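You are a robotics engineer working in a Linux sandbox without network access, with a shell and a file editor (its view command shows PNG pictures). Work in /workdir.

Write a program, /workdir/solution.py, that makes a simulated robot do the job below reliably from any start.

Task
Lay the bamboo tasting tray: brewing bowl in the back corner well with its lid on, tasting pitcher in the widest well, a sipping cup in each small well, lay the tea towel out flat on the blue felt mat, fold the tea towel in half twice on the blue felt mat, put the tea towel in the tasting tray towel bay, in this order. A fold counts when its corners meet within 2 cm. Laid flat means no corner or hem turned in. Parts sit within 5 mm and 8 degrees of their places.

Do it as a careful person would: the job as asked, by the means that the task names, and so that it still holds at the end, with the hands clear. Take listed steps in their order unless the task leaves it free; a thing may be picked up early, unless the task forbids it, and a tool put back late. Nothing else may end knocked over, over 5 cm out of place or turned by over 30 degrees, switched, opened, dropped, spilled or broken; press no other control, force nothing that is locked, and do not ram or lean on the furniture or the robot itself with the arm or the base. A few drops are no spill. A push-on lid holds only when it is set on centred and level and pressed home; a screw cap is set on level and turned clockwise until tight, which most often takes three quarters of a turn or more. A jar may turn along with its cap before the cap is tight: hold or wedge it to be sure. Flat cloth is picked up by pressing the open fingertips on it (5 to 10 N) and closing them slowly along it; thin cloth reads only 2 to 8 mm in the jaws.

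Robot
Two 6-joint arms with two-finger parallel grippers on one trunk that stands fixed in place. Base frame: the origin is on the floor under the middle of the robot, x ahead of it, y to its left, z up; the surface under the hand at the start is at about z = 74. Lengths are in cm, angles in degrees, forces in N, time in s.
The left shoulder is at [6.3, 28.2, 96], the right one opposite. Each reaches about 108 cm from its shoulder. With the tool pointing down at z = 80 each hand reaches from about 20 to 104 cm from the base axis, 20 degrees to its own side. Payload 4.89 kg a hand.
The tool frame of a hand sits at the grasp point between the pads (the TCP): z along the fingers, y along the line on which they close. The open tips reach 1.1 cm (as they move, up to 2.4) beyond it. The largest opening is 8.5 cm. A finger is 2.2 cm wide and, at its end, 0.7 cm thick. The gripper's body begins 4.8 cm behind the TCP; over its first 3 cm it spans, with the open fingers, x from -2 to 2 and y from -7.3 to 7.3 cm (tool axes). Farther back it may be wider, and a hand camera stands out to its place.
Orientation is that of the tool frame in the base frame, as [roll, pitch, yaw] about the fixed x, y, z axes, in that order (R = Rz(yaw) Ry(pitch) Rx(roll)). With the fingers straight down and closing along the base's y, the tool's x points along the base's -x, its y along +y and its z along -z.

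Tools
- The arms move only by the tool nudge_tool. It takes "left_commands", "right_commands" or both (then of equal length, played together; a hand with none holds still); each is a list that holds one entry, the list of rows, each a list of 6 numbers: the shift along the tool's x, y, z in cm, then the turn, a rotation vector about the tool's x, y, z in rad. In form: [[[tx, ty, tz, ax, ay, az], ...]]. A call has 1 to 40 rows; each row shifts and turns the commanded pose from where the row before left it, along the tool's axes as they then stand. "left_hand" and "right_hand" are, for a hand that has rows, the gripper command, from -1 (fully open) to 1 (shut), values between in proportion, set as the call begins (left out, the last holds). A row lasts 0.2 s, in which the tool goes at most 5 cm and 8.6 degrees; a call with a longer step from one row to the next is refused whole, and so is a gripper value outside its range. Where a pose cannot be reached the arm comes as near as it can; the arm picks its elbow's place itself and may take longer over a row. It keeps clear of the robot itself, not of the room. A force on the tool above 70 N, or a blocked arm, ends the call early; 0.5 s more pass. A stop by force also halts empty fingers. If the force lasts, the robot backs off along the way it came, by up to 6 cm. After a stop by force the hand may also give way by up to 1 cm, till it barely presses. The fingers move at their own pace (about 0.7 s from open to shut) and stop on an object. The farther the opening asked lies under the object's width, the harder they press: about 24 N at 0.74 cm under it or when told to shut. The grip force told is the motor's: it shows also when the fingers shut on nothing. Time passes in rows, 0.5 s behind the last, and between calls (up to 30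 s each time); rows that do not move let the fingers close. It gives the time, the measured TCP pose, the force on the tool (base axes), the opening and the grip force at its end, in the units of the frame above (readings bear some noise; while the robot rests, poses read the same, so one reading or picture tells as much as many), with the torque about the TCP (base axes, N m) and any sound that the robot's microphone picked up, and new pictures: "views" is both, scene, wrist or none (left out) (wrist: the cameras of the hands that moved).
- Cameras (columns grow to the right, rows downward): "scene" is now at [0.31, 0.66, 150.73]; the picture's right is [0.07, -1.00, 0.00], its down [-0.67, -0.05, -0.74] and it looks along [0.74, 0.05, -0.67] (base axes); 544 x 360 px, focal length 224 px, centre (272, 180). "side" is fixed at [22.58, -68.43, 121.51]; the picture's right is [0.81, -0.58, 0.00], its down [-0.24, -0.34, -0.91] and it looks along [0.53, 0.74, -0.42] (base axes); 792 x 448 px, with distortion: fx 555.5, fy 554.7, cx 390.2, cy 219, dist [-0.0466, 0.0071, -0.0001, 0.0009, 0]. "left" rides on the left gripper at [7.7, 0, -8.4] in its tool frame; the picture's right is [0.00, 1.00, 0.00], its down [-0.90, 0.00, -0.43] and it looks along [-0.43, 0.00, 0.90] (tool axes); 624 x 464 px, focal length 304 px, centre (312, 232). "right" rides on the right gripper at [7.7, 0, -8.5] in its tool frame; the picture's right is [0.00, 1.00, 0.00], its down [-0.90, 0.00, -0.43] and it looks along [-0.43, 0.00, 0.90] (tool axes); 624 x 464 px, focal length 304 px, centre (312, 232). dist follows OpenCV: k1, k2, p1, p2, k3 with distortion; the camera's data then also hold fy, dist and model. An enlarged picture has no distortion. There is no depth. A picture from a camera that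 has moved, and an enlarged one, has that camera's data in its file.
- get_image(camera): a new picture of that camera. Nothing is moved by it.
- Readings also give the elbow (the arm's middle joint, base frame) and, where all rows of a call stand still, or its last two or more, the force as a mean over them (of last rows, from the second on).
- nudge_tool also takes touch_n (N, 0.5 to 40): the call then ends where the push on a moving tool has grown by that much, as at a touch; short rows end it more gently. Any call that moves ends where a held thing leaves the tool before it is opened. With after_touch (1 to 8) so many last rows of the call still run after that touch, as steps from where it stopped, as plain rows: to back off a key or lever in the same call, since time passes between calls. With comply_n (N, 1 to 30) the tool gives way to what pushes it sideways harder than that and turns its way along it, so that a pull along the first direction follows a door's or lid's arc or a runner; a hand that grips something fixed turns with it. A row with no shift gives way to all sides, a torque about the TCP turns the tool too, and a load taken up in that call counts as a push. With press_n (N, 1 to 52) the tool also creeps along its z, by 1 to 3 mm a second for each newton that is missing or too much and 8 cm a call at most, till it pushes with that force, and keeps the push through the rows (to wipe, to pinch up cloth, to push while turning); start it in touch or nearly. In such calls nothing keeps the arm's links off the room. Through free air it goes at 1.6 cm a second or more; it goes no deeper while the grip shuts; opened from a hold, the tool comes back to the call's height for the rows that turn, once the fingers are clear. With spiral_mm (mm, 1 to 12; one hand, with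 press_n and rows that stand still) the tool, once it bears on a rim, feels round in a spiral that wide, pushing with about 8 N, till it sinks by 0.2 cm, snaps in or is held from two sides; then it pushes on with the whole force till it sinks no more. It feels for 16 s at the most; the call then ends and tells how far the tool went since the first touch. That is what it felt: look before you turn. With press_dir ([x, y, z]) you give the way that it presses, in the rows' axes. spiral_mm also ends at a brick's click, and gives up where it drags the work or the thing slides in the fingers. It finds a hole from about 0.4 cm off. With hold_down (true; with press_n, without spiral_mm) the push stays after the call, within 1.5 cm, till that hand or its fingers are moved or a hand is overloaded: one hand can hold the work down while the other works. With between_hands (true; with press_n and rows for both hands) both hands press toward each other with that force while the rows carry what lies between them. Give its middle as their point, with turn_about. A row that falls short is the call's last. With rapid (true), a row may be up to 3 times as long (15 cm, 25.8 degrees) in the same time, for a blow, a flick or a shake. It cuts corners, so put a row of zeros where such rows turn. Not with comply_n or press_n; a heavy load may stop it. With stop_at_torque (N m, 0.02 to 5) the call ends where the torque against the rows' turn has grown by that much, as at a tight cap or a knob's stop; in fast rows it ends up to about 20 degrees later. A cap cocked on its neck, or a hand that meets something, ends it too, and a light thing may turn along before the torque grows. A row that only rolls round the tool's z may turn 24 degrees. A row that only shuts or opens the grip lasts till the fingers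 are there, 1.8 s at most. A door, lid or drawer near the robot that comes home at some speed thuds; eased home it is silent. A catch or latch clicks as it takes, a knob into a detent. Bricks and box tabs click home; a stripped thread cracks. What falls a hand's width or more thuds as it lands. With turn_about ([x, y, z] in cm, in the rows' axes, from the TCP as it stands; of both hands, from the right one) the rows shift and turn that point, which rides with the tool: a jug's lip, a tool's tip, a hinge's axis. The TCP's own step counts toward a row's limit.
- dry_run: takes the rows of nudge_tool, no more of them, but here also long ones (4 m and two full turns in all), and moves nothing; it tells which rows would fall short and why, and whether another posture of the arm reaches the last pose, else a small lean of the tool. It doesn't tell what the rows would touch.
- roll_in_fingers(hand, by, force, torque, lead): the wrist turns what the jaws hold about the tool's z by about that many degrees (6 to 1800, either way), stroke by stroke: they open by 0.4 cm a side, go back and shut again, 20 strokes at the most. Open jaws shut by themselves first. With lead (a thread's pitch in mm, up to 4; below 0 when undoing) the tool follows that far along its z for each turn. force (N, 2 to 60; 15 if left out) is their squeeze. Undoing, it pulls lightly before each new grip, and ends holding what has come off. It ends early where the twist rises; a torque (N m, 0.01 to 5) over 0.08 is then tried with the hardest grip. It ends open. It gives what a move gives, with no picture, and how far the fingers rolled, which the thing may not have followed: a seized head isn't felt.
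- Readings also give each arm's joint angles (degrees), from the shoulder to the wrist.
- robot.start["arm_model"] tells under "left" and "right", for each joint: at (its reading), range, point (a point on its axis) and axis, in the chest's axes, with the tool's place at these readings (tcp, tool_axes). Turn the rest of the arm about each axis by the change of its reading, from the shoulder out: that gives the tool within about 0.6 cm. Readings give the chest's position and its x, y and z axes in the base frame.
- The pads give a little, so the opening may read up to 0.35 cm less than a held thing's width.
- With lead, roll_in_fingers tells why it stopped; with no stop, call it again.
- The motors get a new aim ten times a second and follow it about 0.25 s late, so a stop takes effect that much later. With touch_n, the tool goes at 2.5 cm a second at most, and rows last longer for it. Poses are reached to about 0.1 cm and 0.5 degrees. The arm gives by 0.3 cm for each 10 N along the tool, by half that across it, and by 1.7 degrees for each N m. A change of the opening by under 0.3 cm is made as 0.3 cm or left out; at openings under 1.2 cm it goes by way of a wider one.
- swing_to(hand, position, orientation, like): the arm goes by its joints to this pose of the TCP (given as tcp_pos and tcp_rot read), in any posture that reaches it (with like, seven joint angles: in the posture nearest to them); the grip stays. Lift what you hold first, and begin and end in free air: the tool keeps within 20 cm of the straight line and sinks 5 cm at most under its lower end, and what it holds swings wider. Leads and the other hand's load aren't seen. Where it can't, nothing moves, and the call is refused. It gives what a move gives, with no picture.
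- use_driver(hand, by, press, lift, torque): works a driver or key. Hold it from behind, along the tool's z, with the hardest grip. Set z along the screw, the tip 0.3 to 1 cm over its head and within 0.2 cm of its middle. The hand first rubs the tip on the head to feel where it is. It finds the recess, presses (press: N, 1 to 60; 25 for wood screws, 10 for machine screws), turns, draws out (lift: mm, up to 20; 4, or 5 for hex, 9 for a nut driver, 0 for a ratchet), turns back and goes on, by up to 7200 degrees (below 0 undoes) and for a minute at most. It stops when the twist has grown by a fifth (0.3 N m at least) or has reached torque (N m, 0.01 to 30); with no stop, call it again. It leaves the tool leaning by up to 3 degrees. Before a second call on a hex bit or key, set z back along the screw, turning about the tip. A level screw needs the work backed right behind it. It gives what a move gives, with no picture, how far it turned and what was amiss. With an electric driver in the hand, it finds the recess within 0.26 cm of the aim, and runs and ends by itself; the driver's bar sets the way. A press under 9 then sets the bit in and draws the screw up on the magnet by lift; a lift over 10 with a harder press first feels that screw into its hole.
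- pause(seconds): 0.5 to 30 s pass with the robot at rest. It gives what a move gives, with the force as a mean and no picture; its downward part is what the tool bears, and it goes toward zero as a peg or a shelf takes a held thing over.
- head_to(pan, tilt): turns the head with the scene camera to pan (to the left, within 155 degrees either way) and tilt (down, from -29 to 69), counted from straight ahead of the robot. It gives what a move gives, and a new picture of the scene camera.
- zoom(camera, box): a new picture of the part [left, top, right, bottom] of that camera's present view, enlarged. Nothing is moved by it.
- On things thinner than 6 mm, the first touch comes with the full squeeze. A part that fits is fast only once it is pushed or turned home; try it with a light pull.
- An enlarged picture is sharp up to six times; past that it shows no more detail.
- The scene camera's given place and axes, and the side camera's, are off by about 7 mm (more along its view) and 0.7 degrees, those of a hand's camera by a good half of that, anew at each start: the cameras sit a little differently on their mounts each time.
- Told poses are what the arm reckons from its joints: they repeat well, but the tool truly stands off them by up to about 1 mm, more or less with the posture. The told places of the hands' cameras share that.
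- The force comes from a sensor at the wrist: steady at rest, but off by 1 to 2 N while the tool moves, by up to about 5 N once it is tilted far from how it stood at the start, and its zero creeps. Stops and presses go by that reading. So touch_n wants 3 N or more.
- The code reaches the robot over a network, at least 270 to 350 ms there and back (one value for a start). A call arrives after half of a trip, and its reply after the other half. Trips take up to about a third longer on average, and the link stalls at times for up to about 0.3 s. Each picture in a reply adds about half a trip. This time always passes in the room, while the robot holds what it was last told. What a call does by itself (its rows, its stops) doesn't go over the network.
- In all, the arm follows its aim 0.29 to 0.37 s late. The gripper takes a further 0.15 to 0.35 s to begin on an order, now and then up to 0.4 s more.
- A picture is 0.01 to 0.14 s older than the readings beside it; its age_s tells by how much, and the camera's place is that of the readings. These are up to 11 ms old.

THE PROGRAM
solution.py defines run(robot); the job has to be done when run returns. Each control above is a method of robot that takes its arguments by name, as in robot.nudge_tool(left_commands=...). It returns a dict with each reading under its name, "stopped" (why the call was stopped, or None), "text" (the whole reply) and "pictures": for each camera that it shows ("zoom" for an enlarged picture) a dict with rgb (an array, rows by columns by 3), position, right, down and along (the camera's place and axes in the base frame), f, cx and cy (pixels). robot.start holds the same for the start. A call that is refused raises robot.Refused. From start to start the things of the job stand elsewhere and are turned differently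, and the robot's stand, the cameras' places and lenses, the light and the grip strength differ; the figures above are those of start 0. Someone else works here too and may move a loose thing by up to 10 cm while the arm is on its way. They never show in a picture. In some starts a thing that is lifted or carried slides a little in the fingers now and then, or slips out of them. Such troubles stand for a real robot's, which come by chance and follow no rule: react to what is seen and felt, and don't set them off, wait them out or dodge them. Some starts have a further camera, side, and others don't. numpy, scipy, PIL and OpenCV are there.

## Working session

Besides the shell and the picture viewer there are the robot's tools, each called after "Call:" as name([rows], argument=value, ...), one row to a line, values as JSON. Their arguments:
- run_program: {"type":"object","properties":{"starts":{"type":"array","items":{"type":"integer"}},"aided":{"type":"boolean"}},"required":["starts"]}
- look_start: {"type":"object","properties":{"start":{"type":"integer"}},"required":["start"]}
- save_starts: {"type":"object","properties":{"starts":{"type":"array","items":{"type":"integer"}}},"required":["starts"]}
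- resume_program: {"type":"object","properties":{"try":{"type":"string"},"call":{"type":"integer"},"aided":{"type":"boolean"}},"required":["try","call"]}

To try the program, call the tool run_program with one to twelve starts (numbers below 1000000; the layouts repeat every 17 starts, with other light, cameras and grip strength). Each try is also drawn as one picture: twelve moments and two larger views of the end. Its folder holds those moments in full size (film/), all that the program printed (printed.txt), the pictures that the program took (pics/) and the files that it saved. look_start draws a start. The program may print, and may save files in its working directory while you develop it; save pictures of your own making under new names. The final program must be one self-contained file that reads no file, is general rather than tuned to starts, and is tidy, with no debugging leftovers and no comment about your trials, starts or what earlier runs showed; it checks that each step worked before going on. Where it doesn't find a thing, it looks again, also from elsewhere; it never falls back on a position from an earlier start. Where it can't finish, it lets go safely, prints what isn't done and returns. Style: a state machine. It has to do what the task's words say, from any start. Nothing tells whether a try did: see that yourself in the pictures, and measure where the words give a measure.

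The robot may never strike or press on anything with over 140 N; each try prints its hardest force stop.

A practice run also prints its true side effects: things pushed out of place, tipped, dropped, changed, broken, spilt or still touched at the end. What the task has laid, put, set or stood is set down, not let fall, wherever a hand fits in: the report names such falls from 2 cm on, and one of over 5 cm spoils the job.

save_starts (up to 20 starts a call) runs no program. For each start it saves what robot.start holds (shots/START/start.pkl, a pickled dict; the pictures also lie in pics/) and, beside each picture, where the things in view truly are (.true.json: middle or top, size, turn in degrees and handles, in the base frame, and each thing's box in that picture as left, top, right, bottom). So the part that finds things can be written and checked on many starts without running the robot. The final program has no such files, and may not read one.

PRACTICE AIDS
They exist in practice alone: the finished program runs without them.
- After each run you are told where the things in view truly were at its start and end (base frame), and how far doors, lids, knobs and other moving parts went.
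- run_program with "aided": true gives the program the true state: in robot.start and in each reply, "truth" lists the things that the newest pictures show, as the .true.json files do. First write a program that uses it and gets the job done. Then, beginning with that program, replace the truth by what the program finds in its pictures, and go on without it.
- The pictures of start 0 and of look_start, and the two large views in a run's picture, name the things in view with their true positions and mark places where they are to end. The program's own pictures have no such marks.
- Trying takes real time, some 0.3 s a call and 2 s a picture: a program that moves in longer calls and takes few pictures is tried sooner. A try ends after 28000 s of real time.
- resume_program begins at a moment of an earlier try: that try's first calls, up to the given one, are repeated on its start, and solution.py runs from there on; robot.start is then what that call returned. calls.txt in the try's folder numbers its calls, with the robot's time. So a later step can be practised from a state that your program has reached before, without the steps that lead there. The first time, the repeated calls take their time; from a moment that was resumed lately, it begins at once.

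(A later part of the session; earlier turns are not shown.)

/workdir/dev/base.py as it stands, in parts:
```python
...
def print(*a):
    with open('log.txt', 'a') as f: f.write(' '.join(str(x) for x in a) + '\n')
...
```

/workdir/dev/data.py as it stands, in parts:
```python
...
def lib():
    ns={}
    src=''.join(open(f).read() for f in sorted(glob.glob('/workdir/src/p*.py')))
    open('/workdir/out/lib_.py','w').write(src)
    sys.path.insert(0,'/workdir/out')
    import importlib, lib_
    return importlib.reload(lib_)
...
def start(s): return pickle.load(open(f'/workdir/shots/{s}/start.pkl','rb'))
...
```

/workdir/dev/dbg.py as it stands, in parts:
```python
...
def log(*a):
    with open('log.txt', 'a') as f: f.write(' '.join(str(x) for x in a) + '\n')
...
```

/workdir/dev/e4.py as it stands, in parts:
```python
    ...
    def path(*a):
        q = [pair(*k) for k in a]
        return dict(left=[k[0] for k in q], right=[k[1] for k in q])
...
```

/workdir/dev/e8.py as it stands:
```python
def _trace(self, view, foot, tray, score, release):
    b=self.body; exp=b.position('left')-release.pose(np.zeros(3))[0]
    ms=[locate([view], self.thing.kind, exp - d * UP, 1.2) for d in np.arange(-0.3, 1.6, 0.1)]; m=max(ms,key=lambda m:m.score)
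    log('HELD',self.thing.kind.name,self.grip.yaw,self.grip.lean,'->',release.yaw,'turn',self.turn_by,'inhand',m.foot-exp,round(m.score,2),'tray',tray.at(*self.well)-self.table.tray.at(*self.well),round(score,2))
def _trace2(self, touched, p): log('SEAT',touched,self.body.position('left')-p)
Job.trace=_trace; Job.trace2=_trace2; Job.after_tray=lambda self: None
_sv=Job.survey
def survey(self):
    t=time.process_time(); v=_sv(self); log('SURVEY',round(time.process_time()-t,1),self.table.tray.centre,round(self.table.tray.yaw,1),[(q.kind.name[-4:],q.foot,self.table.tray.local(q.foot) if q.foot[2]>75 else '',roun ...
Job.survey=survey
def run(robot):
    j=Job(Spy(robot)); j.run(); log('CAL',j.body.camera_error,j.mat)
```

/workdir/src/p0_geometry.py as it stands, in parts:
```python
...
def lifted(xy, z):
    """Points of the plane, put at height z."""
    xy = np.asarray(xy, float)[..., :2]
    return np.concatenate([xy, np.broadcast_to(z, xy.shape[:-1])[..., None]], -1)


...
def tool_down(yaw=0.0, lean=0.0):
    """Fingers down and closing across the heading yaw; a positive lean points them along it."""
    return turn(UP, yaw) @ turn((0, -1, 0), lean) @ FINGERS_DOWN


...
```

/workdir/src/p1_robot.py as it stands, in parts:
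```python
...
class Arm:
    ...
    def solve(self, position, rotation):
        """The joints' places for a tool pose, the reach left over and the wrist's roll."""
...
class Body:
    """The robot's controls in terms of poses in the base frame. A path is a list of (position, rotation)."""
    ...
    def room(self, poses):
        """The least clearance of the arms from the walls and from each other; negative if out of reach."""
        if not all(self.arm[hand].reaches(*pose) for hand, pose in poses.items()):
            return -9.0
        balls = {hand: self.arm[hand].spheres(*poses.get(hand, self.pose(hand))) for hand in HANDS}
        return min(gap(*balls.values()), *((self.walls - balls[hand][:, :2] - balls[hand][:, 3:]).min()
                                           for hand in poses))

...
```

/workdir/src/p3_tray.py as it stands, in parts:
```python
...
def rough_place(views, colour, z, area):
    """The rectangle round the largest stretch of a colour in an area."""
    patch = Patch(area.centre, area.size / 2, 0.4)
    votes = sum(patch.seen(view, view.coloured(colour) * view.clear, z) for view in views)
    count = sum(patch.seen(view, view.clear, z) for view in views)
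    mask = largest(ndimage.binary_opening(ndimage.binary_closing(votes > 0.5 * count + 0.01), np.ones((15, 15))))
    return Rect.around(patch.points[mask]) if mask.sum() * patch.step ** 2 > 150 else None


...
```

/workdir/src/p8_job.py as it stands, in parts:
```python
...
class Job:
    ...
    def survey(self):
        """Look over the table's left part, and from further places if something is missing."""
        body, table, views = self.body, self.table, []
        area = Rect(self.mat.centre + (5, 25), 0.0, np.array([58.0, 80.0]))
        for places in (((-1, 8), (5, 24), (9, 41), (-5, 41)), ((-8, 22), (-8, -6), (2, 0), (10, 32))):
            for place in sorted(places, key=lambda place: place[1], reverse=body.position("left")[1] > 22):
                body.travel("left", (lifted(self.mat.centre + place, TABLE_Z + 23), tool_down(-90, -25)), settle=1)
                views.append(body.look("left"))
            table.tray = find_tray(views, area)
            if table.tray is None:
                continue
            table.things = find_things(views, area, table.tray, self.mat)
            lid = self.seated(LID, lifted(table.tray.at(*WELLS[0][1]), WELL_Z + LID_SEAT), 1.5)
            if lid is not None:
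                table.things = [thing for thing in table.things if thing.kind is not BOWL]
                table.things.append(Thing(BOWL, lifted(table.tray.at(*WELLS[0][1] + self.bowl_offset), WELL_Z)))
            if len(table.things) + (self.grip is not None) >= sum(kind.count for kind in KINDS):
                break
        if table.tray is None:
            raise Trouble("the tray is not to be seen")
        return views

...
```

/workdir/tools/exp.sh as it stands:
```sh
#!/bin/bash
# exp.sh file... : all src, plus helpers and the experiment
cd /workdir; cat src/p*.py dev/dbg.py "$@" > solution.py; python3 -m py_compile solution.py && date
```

```bash
cd /workdir && ls src dev && python3 - <<'E'
s=open('src/p3_tray.py').read()
s=s.replace("ndimage.binary_opening(votes > 0.5 * count + 0.01, iterations=2)","ndimage.binary_opening(ndimage.binary_closing(votes > 0.5 * count + 0.01), np.ones((15, 15)))")
open('src/p3_tray.py','w').write(s)
E
python3 /tmp/b.py | grep mat | cut -c1-50 | paste - - - ; tools/exp.sh dev/e8.py
```

```text
dev:
base.py
data.py
dbg.py
e1.py
e2.py
e3.py
e4.py
e5.py
e6.py
e7.py
e8.py

src:
p0_geometry.py
p1_robot.py
p2_mat.py
p3_tray.py
p4_serve.py
p8_job.py
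0 mat [80.4 -5.8] [35.2 34. ] 5	1 mat [80.8 -4.8] [34.4 33.6] 5	2 mat [79.6 -6.8] [34.4 32.8] 5
3 mat [79.8 -5.4] [34.  33.2] 5	4 mat [80.8 -6. ] [35.2 34.4] 5	5 mat [81.4 -5.6] [34.8 33.6] 5
6 mat [80.  -6.6] [34.4 34. ] 5	7 mat [81.4 -4.8] [35.6 34.4] 5	8 mat [83. -5.] [37.2 34.8] 5
9 mat [82.2 -5.8] [36.4 34.8] 5	10 mat [80.  -5.8] [34.4 34. ] 5	11 mat [80.6 -5.4] [34.  33.2] 5
12 mat [81.4 -5.6] [35.6 33.6] 5	13 mat [82.2 -5.2] [36.4 35.2] 5	14 mat [81.6 -5.4] [34.4 33.2] 5
15 mat [81.6 -5. ] [34.4 33.2] 5	16 mat [81.8 -4.6] [35.6 34.8] 5	
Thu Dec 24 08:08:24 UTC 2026
```

Call:
run_program(starts=[1,4,10,12], aided=true)

```text
start 1: the program ran to its end; ended at 44 s after 23 calls; force stops 0; side effects: none; picture: runs/012_start1/film.png
truly, at the start (base frame, cm): bamboo tasting tray middle [72.2, 36.6, 75.1], turned -86.0 degrees; brewing bowl middle [93.8, 48.5, 76.4], turned 17.0 degrees; tasting pitcher middle [94.2, 27.5, 76.4], turned -7.0 degrees; sipping cup middle [89.0, 16.7, 75.4], turned 9.0 degrees; sipping cup middle [104.8, 15.4, 75.4], turned -21.0 degrees; brewing bowl lid middle [96.0, 35.7, 75.3], turned 3.0 degrees; tea towel middle [77.4, -31.9, 75.4], its own corners [[80.0, -33.5, 74.1], [85.5, -37.3, 74.1], [72.6, -39.1, 74.1], [66.9, -22.2, 74.7]], 37% lying open; blue felt mat top [81.0, -5.5, 74.4], turned -90.0 degrees; tasting tray towel bay top [72.7, 29.8, 74.6], turned -86.0 degrees; bamboo size sign middle [74.0, -56.0, 80.9], turned -85.0 degrees; folded green t-shirt middle [74.3, -55.7, 77.1], turned -89.0 degrees; folded green t-shirt middle [75.4, -56.4, 75.0], turned -91.0 degrees
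truly, at the end (base frame, cm): bamboo tasting tray middle [72.2, 36.6, 75.1], turned -86.0 degrees; brewing bowl middle [93.8, 48.5, 76.4], turned 17.0 degrees; tasting pitcher middle [94.2, 27.5, 76.4], turned -7.0 degrees; sipping cup middle [89.0, 16.7, 75.4], turned 9.0 degrees; sipping cup middle [104.8, 15.4, 75.4], turned -21.0 degrees; brewing bowl lid middle [96.0, 35.7, 75.3], turned 3.0 degrees; tea towel middle [77.4, -31.9, 75.4], its own corners [[80.0, -33.5, 74.1], [85.5, -37.3, 74.1], [72.6, -39.1, 74.1], [66.9, -22.2, 74.7]], 37% lying open; blue felt mat top [81.0, -5.5, 74.4], turned -90.0 degrees; tasting tray towel bay top [72.7, 29.8, 74.6], turned -86.0 degrees; bamboo size sign middle [74.0, -56.0, 80.9], turned -85.0 degrees; folded green t-shirt middle [74.3, -55.7, 77.1], turned -89.0 degrees; folded green t-shirt middle [75.4, -56.4, 75.0], turned -91.0 degrees; lacquer tray middle [94.5, -55.0, 74.6], turned -90.0 degrees
inspect_tray: no free way for the arm
inspect_tray: no free way for the arm
inspect_tray: no free way for the arm
inspect_tray: no free way for the arm
inspect_tray: no free way for the arm
inspect_tray: no free way for the arm
inspect_tray: no free way for the arm
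inspect_tray: no free way for the arm
inspect_tray: no free way for the arm
inspect_tray: no free way for the arm
inspect_tray: no free way for the arm
inspect_tray: no free way for the arm
inspect_tray: no free way for the arm
inspect_tray: no free way for the arm
inspect_tray: no free way for the arm
inspect_tray: no free way for the arm
inspect_tray: no free way for the arm
inspect_tray: no free way for the arm
inspect_tray: no free way for the arm
inspect_tray: no free way for the arm
Not done: lay the tea things in the tray; lay the towel out flat; fold the towel twice; put the towel in the bay

start 4: the program ran to its end; ended at 44 s after 23 calls; force stops 0; side effects: none; picture: runs/012_start4/film.png
truly, at the start (base frame, cm): bamboo tasting tray middle [71.6, 35.5, 75.1], turned -88.0 degrees; brewing bowl middle [101.4, 36.8, 76.4], turned -3.0 degrees; tasting pitcher middle [87.8, 26.3, 76.4], turned 12.0 degrees; sipping cup middle [91.0, 16.3, 75.4], turned 5.0 degrees; sipping cup middle [96.4, 24.9, 75.4], turned -22.0 degrees; brewing bowl lid middle [91.4, 40.0, 75.3], turned 3.0 degrees; tea towel middle [77.4, -31.9, 75.4], its own corners [[80.0, -33.5, 74.1], [85.5, -37.3, 74.1], [72.6, -39.1, 74.1], [66.9, -22.2, 74.7]], 37% lying open; blue felt mat top [81.0, -5.5, 74.4], turned -90.0 degrees; tasting tray towel bay top [71.8, 28.7, 74.6], turned -88.0 degrees; bamboo size sign middle [74.0, -56.0, 80.9], turned -85.0 degrees; folded green t-shirt middle [74.3, -55.7, 77.1], turned -89.0 degrees; folded green t-shirt middle [75.4, -56.4, 75.0], turned -91.0 degrees
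truly, at the end (base frame, cm): bamboo tasting tray middle [71.6, 35.5, 75.1], turned -88.0 degrees; brewing bowl middle [101.4, 36.8, 76.4], turned -3.0 degrees; tasting pitcher middle [87.8, 26.3, 76.4], turned 12.0 degrees; sipping cup middle [91.0, 16.3, 75.4], turned 5.0 degrees; sipping cup middle [96.4, 24.9, 75.4], turned -22.0 degrees; brewing bowl lid middle [91.4, 40.0, 75.3], turned 3.0 degrees; tea towel middle [77.4, -31.9, 75.4], its own corners [[80.0, -33.5, 74.1], [85.5, -37.3, 74.1], [72.6, -39.1, 74.1], [66.9, -22.2, 74.7]], 37% lying open; blue felt mat top [81.0, -5.5, 74.4], turned -90.0 degrees; tasting tray towel bay top [71.8, 28.7, 74.6], turned -88.0 degrees; bamboo size sign middle [74.0, -56.0, 80.9], turned -85.0 degrees; folded green t-shirt middle [74.3, -55.7, 77.1], turned -89.0 degrees; folded green t-shirt middle [75.4, -56.4, 75.0], turned -91.0 degrees; lacquer tray middle [94.5, -55.0, 74.6], turned -90.0 degrees
inspect_tray: no free way for the arm
inspect_tray: no free way for the arm
inspect_tray: no free way for the arm
inspect_tray: no free way for the arm
inspect_tray: no free way for the arm
inspect_tray: no free way for the arm
inspect_tray: no free way for the arm
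inspect_tray: no free way for the arm
inspect_tray: no free way for the arm
inspect_tray: no free way for the arm
inspect_tray: no free way for the arm
inspect_tray: no free way for the arm
inspect_tray: no free way for the arm
inspect_tray: no free way for the arm
inspect_tray: no free way for the arm
inspect_tray: no free way for the arm
inspect_tray: no free way for the arm
inspect_tray: no free way for the arm
inspect_tray: no free way for the arm
inspect_tray: no free way for the arm
Not done: lay the tea things in the tray; lay the towel out flat; fold the towel twice; put the towel in the bay

start 10: the program ran to its end; ended at 45 s after 23 calls; force stops 0; side effects: none; picture: runs/012_start10/film.png
truly, at the start (base frame, cm): bamboo tasting tray middle [72.3, 32.0, 75.1], turned -94.0 degrees; brewing bowl middle [94.5, 45.7, 76.4], turned 5.0 degrees; tasting pitcher middle [90.5, 24.4, 76.4], turned -9.0 degrees; sipping cup middle [89.6, 16.9, 75.4], turned -2.0 degrees; sipping cup middle [99.0, 15.8, 75.4], turned 11.0 degrees; brewing bowl lid middle [96.7, 35.4, 75.3], turned -15.0 degrees; tea towel middle [77.4, -31.9, 75.4], its own corners [[80.0, -33.5, 74.1], [85.5, -37.3, 74.1], [72.6, -39.1, 74.1], [66.9, -22.2, 74.7]], 37% lying open; blue felt mat top [81.0, -5.5, 74.4], turned -90.0 degrees; tasting tray towel bay top [71.8, 25.2, 74.6], turned -94.0 degrees
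truly, at the end (base frame, cm): bamboo tasting tray middle [72.3, 32.0, 75.1], turned -94.0 degrees; brewing bowl middle [94.5, 45.7, 76.4], turned 5.0 degrees; tasting pitcher middle [90.5, 24.4, 76.4], turned -9.0 degrees; sipping cup middle [89.6, 16.9, 75.4], turned -2.0 degrees; sipping cup middle [99.0, 15.8, 75.4], turned 11.0 degrees; brewing bowl lid middle [96.7, 35.4, 75.3], turned -15.0 degrees; tea towel middle [77.4, -31.9, 75.4], its own corners [[80.0, -33.5, 74.1], [85.5, -37.3, 74.1], [72.6, -39.1, 74.1], [66.9, -22.2, 74.7]], 37% lying open; blue felt mat top [81.0, -5.5, 74.4], turned -90.0 degrees; tasting tray towel bay top [71.8, 25.2, 74.6], turned -94.0 degrees; bamboo size sign middle [74.0, -56.0, 80.9], turned -85.0 degrees; folded green t-shirt middle [74.3, -55.7, 77.1], turned -89.0 degrees; folded green t-shirt middle [75.4, -56.4, 75.0], turned -91.0 degrees; lacquer tray middle [94.5, -55.0, 74.6], turned -90.0 degrees
inspect_tray: no free way for the arm
inspect_tray: no free way for the arm
inspect_tray: no free way for the arm
inspect_tray: no free way for the arm
inspect_tray: no free way for the arm
inspect_tray: no free way for the arm
inspect_tray: no free way for the arm
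inspect_tray: no free way for the arm
inspect_tray: no free way for the arm
inspect_tray: no free way for the arm
inspect_tray: no free way for the arm
inspect_tray: no free way for the arm
inspect_tray: no free way for the arm
inspect_tray: no free way for the arm
inspect_tray: no free way for the arm
inspect_tray: no free way for the arm
inspect_tray: no free way for the arm
inspect_tray: no free way for the arm
inspect_tray: no free way for the arm
inspect_tray: no free way for the arm
Not done: lay the tea things in the tray; lay the towel out flat; fold the towel twice; put the towel in the bay

start 12: the program ran to its end; ended at 44 s after 23 calls; force stops 0; side effects: none; picture: runs/012_start12/film.png
truly, at the start (base frame, cm): bamboo tasting tray middle [74.0, 30.4, 75.1], turned -93.0 degrees; brewing bowl middle [97.6, 45.5, 76.4], turned 23.0 degrees; tasting pitcher middle [90.8, 27.0, 76.4], turned 7.0 degrees; sipping cup middle [90.7, 15.9, 75.4], turned 9.0 degrees; sipping cup middle [101.3, 6.0, 75.4], turned 34.0 degrees; brewing bowl lid middle [95.9, 34.7, 75.3], turned 1.0 degrees; tea towel middle [77.4, -31.9, 75.4], its own corners [[80.0, -33.5, 74.1], [85.5, -37.3, 74.1], [72.6, -39.1, 74.1], [66.9, -22.2, 74.7]], 37% lying open; blue felt mat top [81.0, -5.5, 74.4], turned -90.0 degrees; tasting tray towel bay top [73.6, 23.7, 74.6], turned -93.0 degrees
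truly, at the end (base frame, cm): bamboo tasting tray middle [74.0, 30.4, 75.1], turned -93.0 degrees; brewing bowl middle [97.6, 45.5, 76.4], turned 23.0 degrees; tasting pitcher middle [90.8, 27.0, 76.4], turned 7.0 degrees; sipping cup middle [90.7, 15.9, 75.4], turned 9.0 degrees; sipping cup middle [101.3, 6.0, 75.4], turned 34.0 degrees; brewing bowl lid middle [95.9, 34.7, 75.3], turned 1.0 degrees; tea towel middle [77.4, -31.9, 75.4], its own corners [[80.0, -33.5, 74.1], [85.5, -37.3, 74.1], [72.6, -39.1, 74.1], [66.9, -22.2, 74.7]], 37% lying open; blue felt mat top [81.0, -5.5, 74.4], turned -90.0 degrees; tasting tray towel bay top [73.6, 23.7, 74.6], turned -93.0 degrees; bamboo size sign middle [74.0, -56.0, 80.9], turned -85.0 degrees; folded green t-shirt middle [74.3, -55.7, 77.1], turned -89.0 degrees; folded green t-shirt middle [75.4, -56.4, 75.0], turned -91.0 degrees; lacquer tray middle [94.5, -55.0, 74.6], turned -90.0 degrees
inspect_tray: no free way for the arm
inspect_tray: no free way for the arm
inspect_tray: no free way for the arm
inspect_tray: no free way for the arm
inspect_tray: no free way for the arm
inspect_tray: no free way for the arm
inspect_tray: no free way for the arm
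inspect_tray: no free way for the arm
inspect_tray: no free way for the arm
inspect_tray: no free way for the arm
inspect_tray: no free way for the arm
inspect_tray: no free way for the arm
inspect_tray: no free way for the arm
inspect_tray: no free way for the arm
inspect_tray: no free way for the arm
inspect_tray: no free way for the arm
inspect_tray: no free way for the arm
inspect_tray: no free way for the arm
inspect_tray: no free way for the arm
inspect_tray: no free way for the arm
Not done: lay the tea things in the tray; lay the towel out flat; fold the towel twice; put the towel in the bay
```

```bash
cd /workdir && grep CAL runs/012_start*/log.txt | cut -c1-330; cat > /tmp/c.py <<'E'
import sys,time,json; sys.path.insert(0,'/workdir/dev')
from data import *
L=lib(); np.set_printoptions(precision=2,suppress=True,linewidth=200)
class R: pass
r=R(); r.start=start(0); b=L.Body(r); b.walls=np.array([115.2,59.7]); b.state=dict(b.state); b.state['right_tcp_pos']=[64,-39.5,102]
for place in ((-1, 8), (-4,8),(5, 24),(3,24), (9, 41),(7,41), (-5, 41), (-8, 22), (-8, -6), (2, 0), (10, 32)):
    p=L.lifted(np.array([81,-5.5])+place,97.)
    print(place,[(y,round(b.arm['left'].solve(p,L.tool_down(y,-25))['spare'],1),round(b.room({'left':(p,L.tool_down(y,-25))}),1)) for y in (-90,-110,-130)])
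E
python3 /tmp/c.py | sed 's/np.float64//g'
```

```text
runs/012_start1/log.txt:CAL {'left': array([ 0.25, -0.42,  0.16, -0.  , -0.  ,  0.  ]), 'right': array([ 0.32, -0.24, -0.72, -0.  , -0.  ,  0.01])} Rect(centre=array([80.95, -5.54]), yaw=np.float64(-0.13918329446531522), size=array([35.97, 35.04]))
runs/012_start10/log.txt:CAL {'left': array([ 0.5 ,  0.48, -0.2 , -0.  , -0.  , -0.01]), 'right': array([ 0.07, -0.03,  0.  ,  0.  , -0.01, -0.01])} Rect(centre=array([80.97, -5.61]), yaw=np.float64(0.056554831392525276), size=array([35.95, 34.95]))
runs/012_start12/log.txt:CAL {'left': array([ 0.04, -0.12, -0.3 , -0.  ,  0.01, -0.01]), 'right': array([-0.26, -0.22, -0.57, -0.  ,  0.  , -0.  ])} Rect(centre=array([81.03, -5.58]), yaw=np.float64(0.04833507461448597), size=array([35.99, 35.01]))
runs/012_start4/log.txt:CAL {'left': array([ 0.08,  0.17,  0.94, -0.01,  0.01,  0.  ]), 'right': array([ 0.2 ,  0.04,  0.18, -0.01, -0.01,  0.01])} Rect(centre=array([81.06, -5.37]), yaw=np.float64(0.04818881741399908), size=array([35.92, 34.92]))
(-1, 8) [(-90, (-0.5), -9.0), (-110, (3.2), 25.3), (-130, (7.1), (26.0))]
(-4, 8) [(-90, (1.8), 25.0), (-110, (5.5), 24.3), (-130, (9.4), 25.3)]
(5, 24) [(-90, (2.1), (20.8)), (-110, (6.0), (20.0)), (-130, (9.7), (19.0))]
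(3, 24) [(-90, (3.9), (20.5)), (-110, (7.7), (19.8)), (-130, (11.4), (18.8))]
(9, 41) [(-90, (3.6), (13.3)), (-110, (7.4), (13.0)), (-130, (10.8), (12.3))]
(7, 41) [(-90, (5.5), (13.3)), (-110, (9.3), (13.0)), (-130, (12.7), (12.2))]
(-5, 41) [(-90, (16.7), (13.0)), (-110, (20.6), (12.8)), (-130, (24.0), (12.2))]
(-8, 22) [(-90, (12.4), (20.1)), (-110, (16.3), (19.5)), (-130, (20.1), (18.5))]
(-8, -6) [(-90, (-4.1), -9.0), (-110, (-0.6), -9.0), (-130, (3.3), 11.0)]
(2, 0) [(-90, (-7.5), -9.0), (-110, (-3.8), -9.0), (-130, (0.0), -9.0)]
(10, 32) [(-90, (0.4), -9.0), (-110, (4.2), (16.8)), (-130, (7.8), (15.9))]
```

```bash
cd /workdir && python3 - <<'E'
s=open('src/p8_job.py').read()
s=s.replace("(((-1, 8), (5, 24), (9, 41), (-5, 41)), ((-8, 22), (-8, -6), (2, 0), (10, 32)))","(((-1, 8), (5, 24), (9, 41), (-5, 41)), ((-12, -5), (-8, 20), (10, 30), (-8, 48)))")
s=s.replace("TABLE_Z + 23), tool_down(-90, -25))","TABLE_Z + 23), tool_down(-110, -25))")
open('src/p8_job.py','w').write(s)
s=open('dev/dbg.py').read()
s=s.replace("np.set_printoptions","def print(*a): log('PRINT', *a)\nnp.set_printoptions")
open('dev/dbg.py','w').write(s)
E
sed -i 's/for place in .*/for place in ((-12,-5),(-8,20),(10,30),(-8,48)):/' /tmp/c.py; python3 /tmp/c.py | sed 's/np.float64//g'; tools/exp.sh dev/e8.py
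```

```text
(-12, -5) [(-90, (-0.7), -9.0), (-110, (2.8), 10.0), (-130, (6.6), 12.0)]
(-8, 20) [(-90, (11.4), (21.0)), (-110, (15.3), (20.3)), (-130, (19.1), (19.3))]
(10, 30) [(-90, (-0.3), -9.0), (-110, (3.6), (17.7)), (-130, (7.2), (16.8))]
(-8, 48) [(-90, (20.9), (8.4)), (-110, (24.7), (7.9)), (-130, (28.0), (6.5))]
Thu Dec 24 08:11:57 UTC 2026
```

Call:
run_program(starts=[1,4,12], aided=true)

```text
start 1: the program ran to its end; ended at 646 s after 367 calls; force stops 0; side effects: none; picture: runs/013_start1/film.png
truly, at the start (base frame, cm): bamboo tasting tray middle [72.2, 36.6, 75.1], turned -86.0 degrees; brewing bowl middle [93.8, 48.5, 76.4], turned 17.0 degrees; tasting pitcher middle [94.2, 27.5, 76.4], turned -7.0 degrees; sipping cup middle [89.0, 16.7, 75.4], turned 9.0 degrees; sipping cup middle [104.8, 15.4, 75.4], turned -21.0 degrees; brewing bowl lid middle [96.0, 35.7, 75.3], turned 3.0 degrees; tea towel middle [77.4, -31.9, 75.4], its own corners [[80.0, -33.5, 74.1], [85.5, -37.3, 74.1], [72.6, -39.1, 74.1], [66.9, -22.2, 74.7]], 37% lying open; blue felt mat top [81.0, -5.5, 74.4], turned -90.0 degrees; tasting tray towel bay top [72.7, 29.8, 74.6], turned -86.0 degrees; bamboo size sign middle [74.0, -56.0, 80.9], turned -85.0 degrees; folded green t-shirt middle [74.3, -55.7, 77.1], turned -89.0 degrees; folded green t-shirt middle [75.4, -56.4, 75.0], turned -91.0 degrees
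truly, at the end (base frame, cm): bamboo tasting tray middle [72.2, 36.6, 75.1], turned -86.0 degrees; brewing bowl middle [76.1, 50.6, 77.7], turned 13.0 degrees; tasting pitcher middle [76.7, 43.9, 77.7], turned 1.0 degrees; sipping cup middle [66.2, 49.6, 76.7], turned -2.0 degrees; sipping cup middle [104.8, 15.4, 75.4], turned -21.0 degrees; brewing bowl lid middle [76.1, 50.5, 80.8], turned 18.0 degrees; tea towel middle [77.4, -31.9, 75.4], its own corners [[80.0, -33.5, 74.1], [85.5, -37.3, 74.1], [72.6, -39.1, 74.1], [66.9, -22.2, 74.7]], 37% lying open; blue felt mat top [81.0, -5.5, 74.4], turned -90.0 degrees; tasting tray towel bay top [72.7, 29.8, 74.6], turned -86.0 degrees; bamboo size sign middle [74.0, -56.0, 80.9], turned -85.0 degrees; folded green t-shirt middle [74.3, -55.7, 77.1], turned -89.0 degrees; folded green t-shirt middle [75.4, -56.4, 75.0], turned -91.0 degrees; lacquer tray middle [94.5, -55.0, 74.6], turned -90.0 degrees

start 4: the program ran to its end; ended at 642 s after 367 calls; force stops 0; side effects: none; picture: runs/013_start4/film.png
truly, at the start (base frame, cm): bamboo tasting tray middle [71.6, 35.5, 75.1], turned -88.0 degrees; brewing bowl middle [101.4, 36.8, 76.4], turned -3.0 degrees; tasting pitcher middle [87.8, 26.3, 76.4], turned 12.0 degrees; sipping cup middle [91.0, 16.3, 75.4], turned 5.0 degrees; sipping cup middle [96.4, 24.9, 75.4], turned -22.0 degrees; brewing bowl lid middle [91.4, 40.0, 75.3], turned 3.0 degrees; tea towel middle [77.4, -31.9, 75.4], its own corners [[80.0, -33.5, 74.1], [85.5, -37.3, 74.1], [72.6, -39.1, 74.1], [66.9, -22.2, 74.7]], 37% lying open; blue felt mat top [81.0, -5.5, 74.4], turned -90.0 degrees; tasting tray towel bay top [71.8, 28.7, 74.6], turned -88.0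 degrees; bamboo size sign middle [74.0, -56.0, 80.9], turned -85.0 degrees; folded green t-shirt middle [74.3, -55.7, 77.1], turned -89.0 degrees; folded green t-shirt middle [75.4, -56.4, 75.0], turned -91.0 degrees
truly, at the end (base frame, cm): bamboo tasting tray middle [71.6, 35.5, 75.1], turned -88.0 degrees; brewing bowl middle [76.0, 49.2, 77.7], turned 42.0 degrees; tasting pitcher middle [76.3, 42.5, 77.7], turned 0.0 degrees; sipping cup middle [91.0, 16.3, 75.4], turned 5.0 degrees; sipping cup middle [66.2, 48.8, 76.7], turned -17.0 degrees; brewing bowl lid middle [76.1, 49.3, 80.8], turned 2.0 degrees; tea towel middle [77.4, -31.9, 75.4], its own corners [[80.0, -33.5, 74.1], [85.5, -37.3, 74.1], [72.6, -39.1, 74.1], [66.9, -22.2, 74.7]], 37% lying open; blue felt mat top [81.0, -5.5, 74.4], turned -90.0 degrees; tasting tray towel bay top [71.8, 28.7, 74.6], turned -88.0 degrees; bamboo size sign middle [74.0, -56.0, 80.9], turned -85.0 degrees; folded green t-shirt middle [74.3, -55.7, 77.1], turned -89.0 degrees; folded green t-shirt middle [75.4, -56.4, 75.0], turned -91.0 degrees; lacquer tray middle [94.5, -55.0, 74.6], turned -90.0 degrees

start 12: the program ran to its end; ended at 634 s after 367 calls; force stops 0; side effects: none; picture: runs/013_start12/film.png
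truly, at the start (base frame, cm): bamboo tasting tray middle [74.0, 30.4, 75.1], turned -93.0 degrees; brewing bowl middle [97.6, 45.5, 76.4], turned 23.0 degrees; tasting pitcher middle [90.8, 27.0, 76.4], turned 7.0 degrees; sipping cup middle [90.7, 15.9, 75.4], turned 9.0 degrees; sipping cup middle [101.3, 6.0, 75.4], turned 34.0 degrees; brewing bowl lid middle [95.9, 34.7, 75.3], turned 1.0 degrees; tea towel middle [77.4, -31.9, 75.4], its own corners [[80.0, -33.5, 74.1], [85.5, -37.3, 74.1], [72.6, -39.1, 74.1], [66.9, -22.2, 74.7]], 37% lying open; blue felt mat top [81.0, -5.5, 74.4], turned -90.0 degrees; tasting tray towel bay top [73.6, 23.7, 74.6], turned -93.0 degrees
truly, at the end (base frame, cm): bamboo tasting tray middle [74.0, 30.4, 75.1], turned -93.0 degrees; brewing bowl middle [79.6, 43.6, 77.7], turned 38.0 degrees; tasting pitcher middle [79.4, 37.1, 77.7], turned -4.0 degrees; sipping cup middle [69.6, 44.3, 76.7], turned -21.0 degrees; sipping cup middle [101.3, 6.0, 75.4], turned 34.0 degrees; brewing bowl lid middle [79.5, 43.4, 80.8], turned 16.0 degrees; tea towel middle [77.4, -31.9, 75.4], its own corners [[80.0, -33.5, 74.1], [85.5, -37.3, 74.1], [72.6, -39.1, 74.1], [66.9, -22.2, 74.7]], 37% lying open; blue felt mat top [81.0, -5.5, 74.4], turned -90.0 degrees; tasting tray towel bay top [73.6, 23.7, 74.6], turned -93.0 degrees; bamboo size sign middle [74.0, -56.0, 80.9], turned -85.0 degrees; folded green t-shirt middle [74.3, -55.7, 77.1], turned -89.0 degrees; folded green t-shirt middle [75.4, -56.4, 75.0], turned -91.0 degrees; lacquer tray middle [94.5, -55.0, 74.6], turned -90.0 degrees
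```

```bash
cd /workdir; grep -E "^(SURVEY|HELD|SEAT|PRINT)" runs/013_start1/log.txt | sed 's/array//g' | cut -c1-420 | head -24; grep -hE "^(HELD|SEAT)" runs/013_start{4,12}/log.txt | sed 's/array//g' | cut -c1-200 | head -10; grep -v "pic\|SURVEY" runs/013_start1/log.txt | sed -n '19,40p' | cut -c1-200; tail -2 runs/013_start1/log.txt | head -1
```

```text
SURVEY 5.5 [72.15 36.62] 4.1 [('cher', ([94.18, 27.44, 74.  ]), '', 0.61), ('lid', ([96.03, 35.68, 74.  ]), '', 0.61), (' cup', ([104.76,  15.41,  74.  ]), '', 0.6), (' cup', ([88.99, 16.65, 74.  ]), '', 0.57), ('bowl', ([93.78, 48.46, 74.  ]), '', 0.56)]
HELD brewing bowl -90 -30 -> -90.0 turn None inhand [-0.02 -0.01 -0.4 ] 0.35 tray [ 0.06 -0.02] 0.38
SEAT stopped in row 15 (left hand): the force on the tool changed by as much as was asked; the commanded pose now lies on the row's line, as far along as the tool got [ 0.06 -0.02  0.13]
SURVEY 6.0 [72.16 36.59] 4.1 [('cher', ([94.19, 27.44, 74.  ]), '', 0.64), ('lid', ([96.03, 35.68, 74.  ]), '', 0.63), (' cup', ([104.75,  15.4 ,  74.  ]), '', 0.6), ('bowl', ([76.1 , 50.48, 75.4 ]), ([ 4.91, 13.58]), 0.56), (' cup', ([88.98, 16.66, 74.  ]), '', 0.54)]
HELD lid -105 -25 -> -90.0 turn None inhand [0.05 0.02 0.  ] 0.43 tray [ 0.03 -0.01] 0.51
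SEAT stopped in row 15 (left hand): the force on the tool changed by as much as was asked; the commanded pose now lies on the row's line, as far along as the tool got [ 0.01  0.01 -0.26]
SURVEY 5.9 [72.16 36.62] 4.1 [('cher', ([94.19, 27.43, 74.  ]), '', 0.59), (' cup', ([104.73,  15.41,  74.  ]), '', 0.57), (' cup', ([88.97, 16.67, 74.  ]), '', 0.54), ('lid', ([76.14, 50.42, 79.8 ]), ([ 4.96, 13.48]), 0.48), ('bowl', ([76.08, 50.52, 75.4 ]), ([ 4.91, 13.58]), 1.0)]
HELD tasting pitcher -105 -15 -> -96.88360893249512 turn 8.116391067504878 inhand [-0.02  0.01 -0.2 ] 0.47 tray [ 0.01 -0.01] 0.45
SEAT stopped in row 15 (left hand): the force on the tool changed by as much as was asked; the commanded pose now lies on the row's line, as far along as the tool got [ 0.    0.04 -0.11]
SURVEY 5.1 [72.15 36.58] 4.1 [('cher', ([76.63, 43.77, 75.4 ]), ([4.97, 6.86]), 0.58), (' cup', ([104.74,  15.41,  74.  ]), '', 0.58), (' cup', ([88.97, 16.66, 74.  ]), '', 0.53), ('lid', ([76.13, 50.39, 79.8 ]), ([ 4.95, 13.49]), 0.48), ('bowl', ([76.09, 50.47, 75.4 ]), ([ 4.91, 13.58]), 1.0)]
HELD sipping cup -90 -25 -> -105.0 turn None inhand [ 0.03  0.11 -0.2 ] 0.48 tray [0.01 0.03] 0.35
SEAT stopped in row 15 (left hand): the force on the tool changed by as much as was asked; the commanded pose now lies on the row's line, as far along as the tool got [-0.03 -0.14  0.  ]
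PRINT inspect_tray: the tray is not to be seen
PRINT inspect_tray: the tray is not to be seen
PRINT inspect_tray: the tray is not to be seen
PRINT inspect_tray: the tray is not to be seen
PRINT inspect_tray: the tray is not to be seen
PRINT inspect_tray: the tray is not to be seen
PRINT inspect_tray: the tray is not to be seen
PRINT inspect_tray: the tray is not to be seen
PRINT inspect_tray: the tray is not to be seen
PRINT inspect_tray: the tray is not to be seen
PRINT inspect_tray: the tray is not to be seen
PRINT inspect_tray: the tray is not to be seen
HELD brewing bowl -135 -25 -> -90.0 turn None inhand [0.02 0.05 0.1 ] 0.39 tray [ 0.03 -0.05] 0.44
SEAT stopped in row 11 (left hand): the force on the tool changed by as much as was asked; the commanded pose now lies on the row's line, as far along as the tool got [-0.02 -0.06 -0.03]
HELD lid -75 -25 -> -75.0 turn None inhand [-0.    0.05  0.  ] 0.46 tray [ 0.03 -0.05] 0.59
SEAT stopped in row 15 (left hand): the force on the tool changed by as much as was asked; the commanded pose now lies on the row's line, as far along as the tool got [ 0.08 -0.02 -0.25]
HELD tasting pitcher -60 -10 -> -72.03238237380981 turn -12.03238237380981 inhand [ 0.05 -0.08 -0.3 ] 0.46 tray [0.04 0.08] 0.46
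SEAT stopped in row 15 (left hand): the force on the tool changed by as much as was asked; the commanded pose now lies on the row's line, as far along as the tool got [ 0.03 -0.03 -0.06]
HELD sipping cup -120 -25 -> -120.0 turn None inhand [-0.07  0.05 -0.3 ] 0.45 tray [-0.04  0.01] 0.33
SEAT None [ 0.11 -0.08 -0.07]
HELD brewing bowl -105 -20 -> -90.0 turn None inhand [-0.    0.17  0.1 ] 0.39 tray [0.04 0.04] 0.46
SEAT stopped in row 11 (left hand): the force on the tool changed by as much as was asked; the commanded pose now lies on the row's line, as far along as the tool got [-0.02 -0.2  -0.04]
  [32 t=63.8 83s n=7 ] l [93.75, 48.95, 88.87] F[-1.3, 0.7, -0.9] w=8.52 g=0.1 
  [34 t=66.2 86s n=4 ] l [93.81, 48.69, 82.3] F[-1.1, 0.5, -0.7] w=8.23 g=0.0 
  [36 t=70.2 90s n=12 {'touch_n': 5}] l [93.84, 48.69, 78.92] F[-1.1, 0.1, -1.1] w=8.23 g=0.1 
  [37 t=71.8 92s n=1 ] l [93.84, 48.68, 78.9] F[-1.0, 0.5, -0.6] w=6.29 g=20.5 
  [38 t=73.7 95s n=4 ] l [93.83, 48.76, 82.57] F[-0.5, 0.7, -2.0] w=6.29 g=21.1 
  [39 t=76.7 99s n=10 ] l [76.2, 50.79, 82.61] F[-0.4, 0.8, -1.6] w=6.19 g=20.0 
HELD brewing bowl -90 -30 -> -90.0 turn None inhand [-0.02 -0.01 -0.4 ] 0.35 tray [ 0.06 -0.02] 0.38
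  [41 t=80.4 107s n=3 ] l [76.2, 50.81, 81.47] F[-1.1, 0.1, -0.9] w=6.19 g=20.4 
  [42 t=84.4 112s n=15 {'touch_n': 3.5}] l [76.24, 50.78, 80.4] F[-0.5, 0.8, 0.0] w=6.19 g=20.5 stopped in row 15 (left hand): the force on the tool changed by as much as was asked; the 
SEAT stopped in row 15 (left hand): the force on the tool changed by as much as was asked; the commanded pose now lies on the row's line, as far along as the tool got [ 0.06 -0.02  0.13]
  [43 t=86.2 115s n=1 ] l [76.24, 50.78, 80.4] F[-0.5, 0.2, -0.3] w=8.21 g=0.1 
  [44 t=88.2 117s n=5 ] l [76.17, 50.76, 88.34] F[-0.4, 0.3, -1.5] w=8.21 g=0.0 
  [45 t=90.1 118s n=1 ] l [76.17, 50.76, 88.34] F[-0.4, 0.2, -1.4] w=8.52 g=0.0 
  [46 t=92.5 121s n=6 ] l [90.03, 35.51, 96.97] F[-0.4, 1.1, -0.8] w=8.52 g=0.0 
  [48 t=95.1 124s n=5 ] l [75.96, 35.52, 97.06] F[-0.4, 1.2, -0.1] w=8.52 g=0.1 
  [50 t=97.9 128s n=6 ] l [85.95, 18.4, 97.04] F[-0.6, 1.3, -0.8] w=8.52 g=0.0 
  [52 t=100.5 131s n=5 ] l [79.97, 2.51, 97.06] F[-0.9, 1.2, -0.5] w=8.52 g=0.1 
  [54 t=110.7 148s n=10 ] l [95.81, 35.24, 88.22] F[-0.6, 0.9, -0.7] w=8.52 g=0.0 
  [56 t=113.4 152s n=5 ] l [95.83, 35.14, 80.73] F[-0.6, 0.6, -0.6] w=3.79 g=0.0 
  [58 t=116.6 156s n=8 {'touch_n': 5}] l [95.94, 35.14, 78.38] F[-0.7, 1.1, -0.5] w=3.79 g=0.2 
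  [59 t=118.2 159s n=1 ] l [95.94, 35.14, 78.39] F[-0.7, 0.8, -0.1] w=1.92 g=20.9 
  [60 t=120.7 163s n=7 ] l [95.89, 35.15, 85.59] F[-0.8, 0.7, -1.8] w=1.92 g=20.7 
PRINT Not done: lay the tea things in the tray; lay the towel out flat; fold the towel twice; put the towel in the bay
```

```bash
cd /workdir; ls; wc -l src/*.py dev/*.py
```

```text
__pycache__
dev
out
pics
runs
shots
solution.py
src
start0
tools
  129 src/p0_geometry.py
  256 src/p1_robot.py
   54 src/p2_mat.py
  228 src/p3_tray.py
   97 src/p4_serve.py
  214 src/p8_job.py
  132 dev/base.py
   35 dev/data.py
   36 dev/dbg.py
   19 dev/e1.py
   17 dev/e2.py
   34 dev/e3.py
   21 dev/e4.py
   23 dev/e5.py
   46 dev/e6.py
   22 dev/e7.py
   12 dev/e8.py
 1375 total
```

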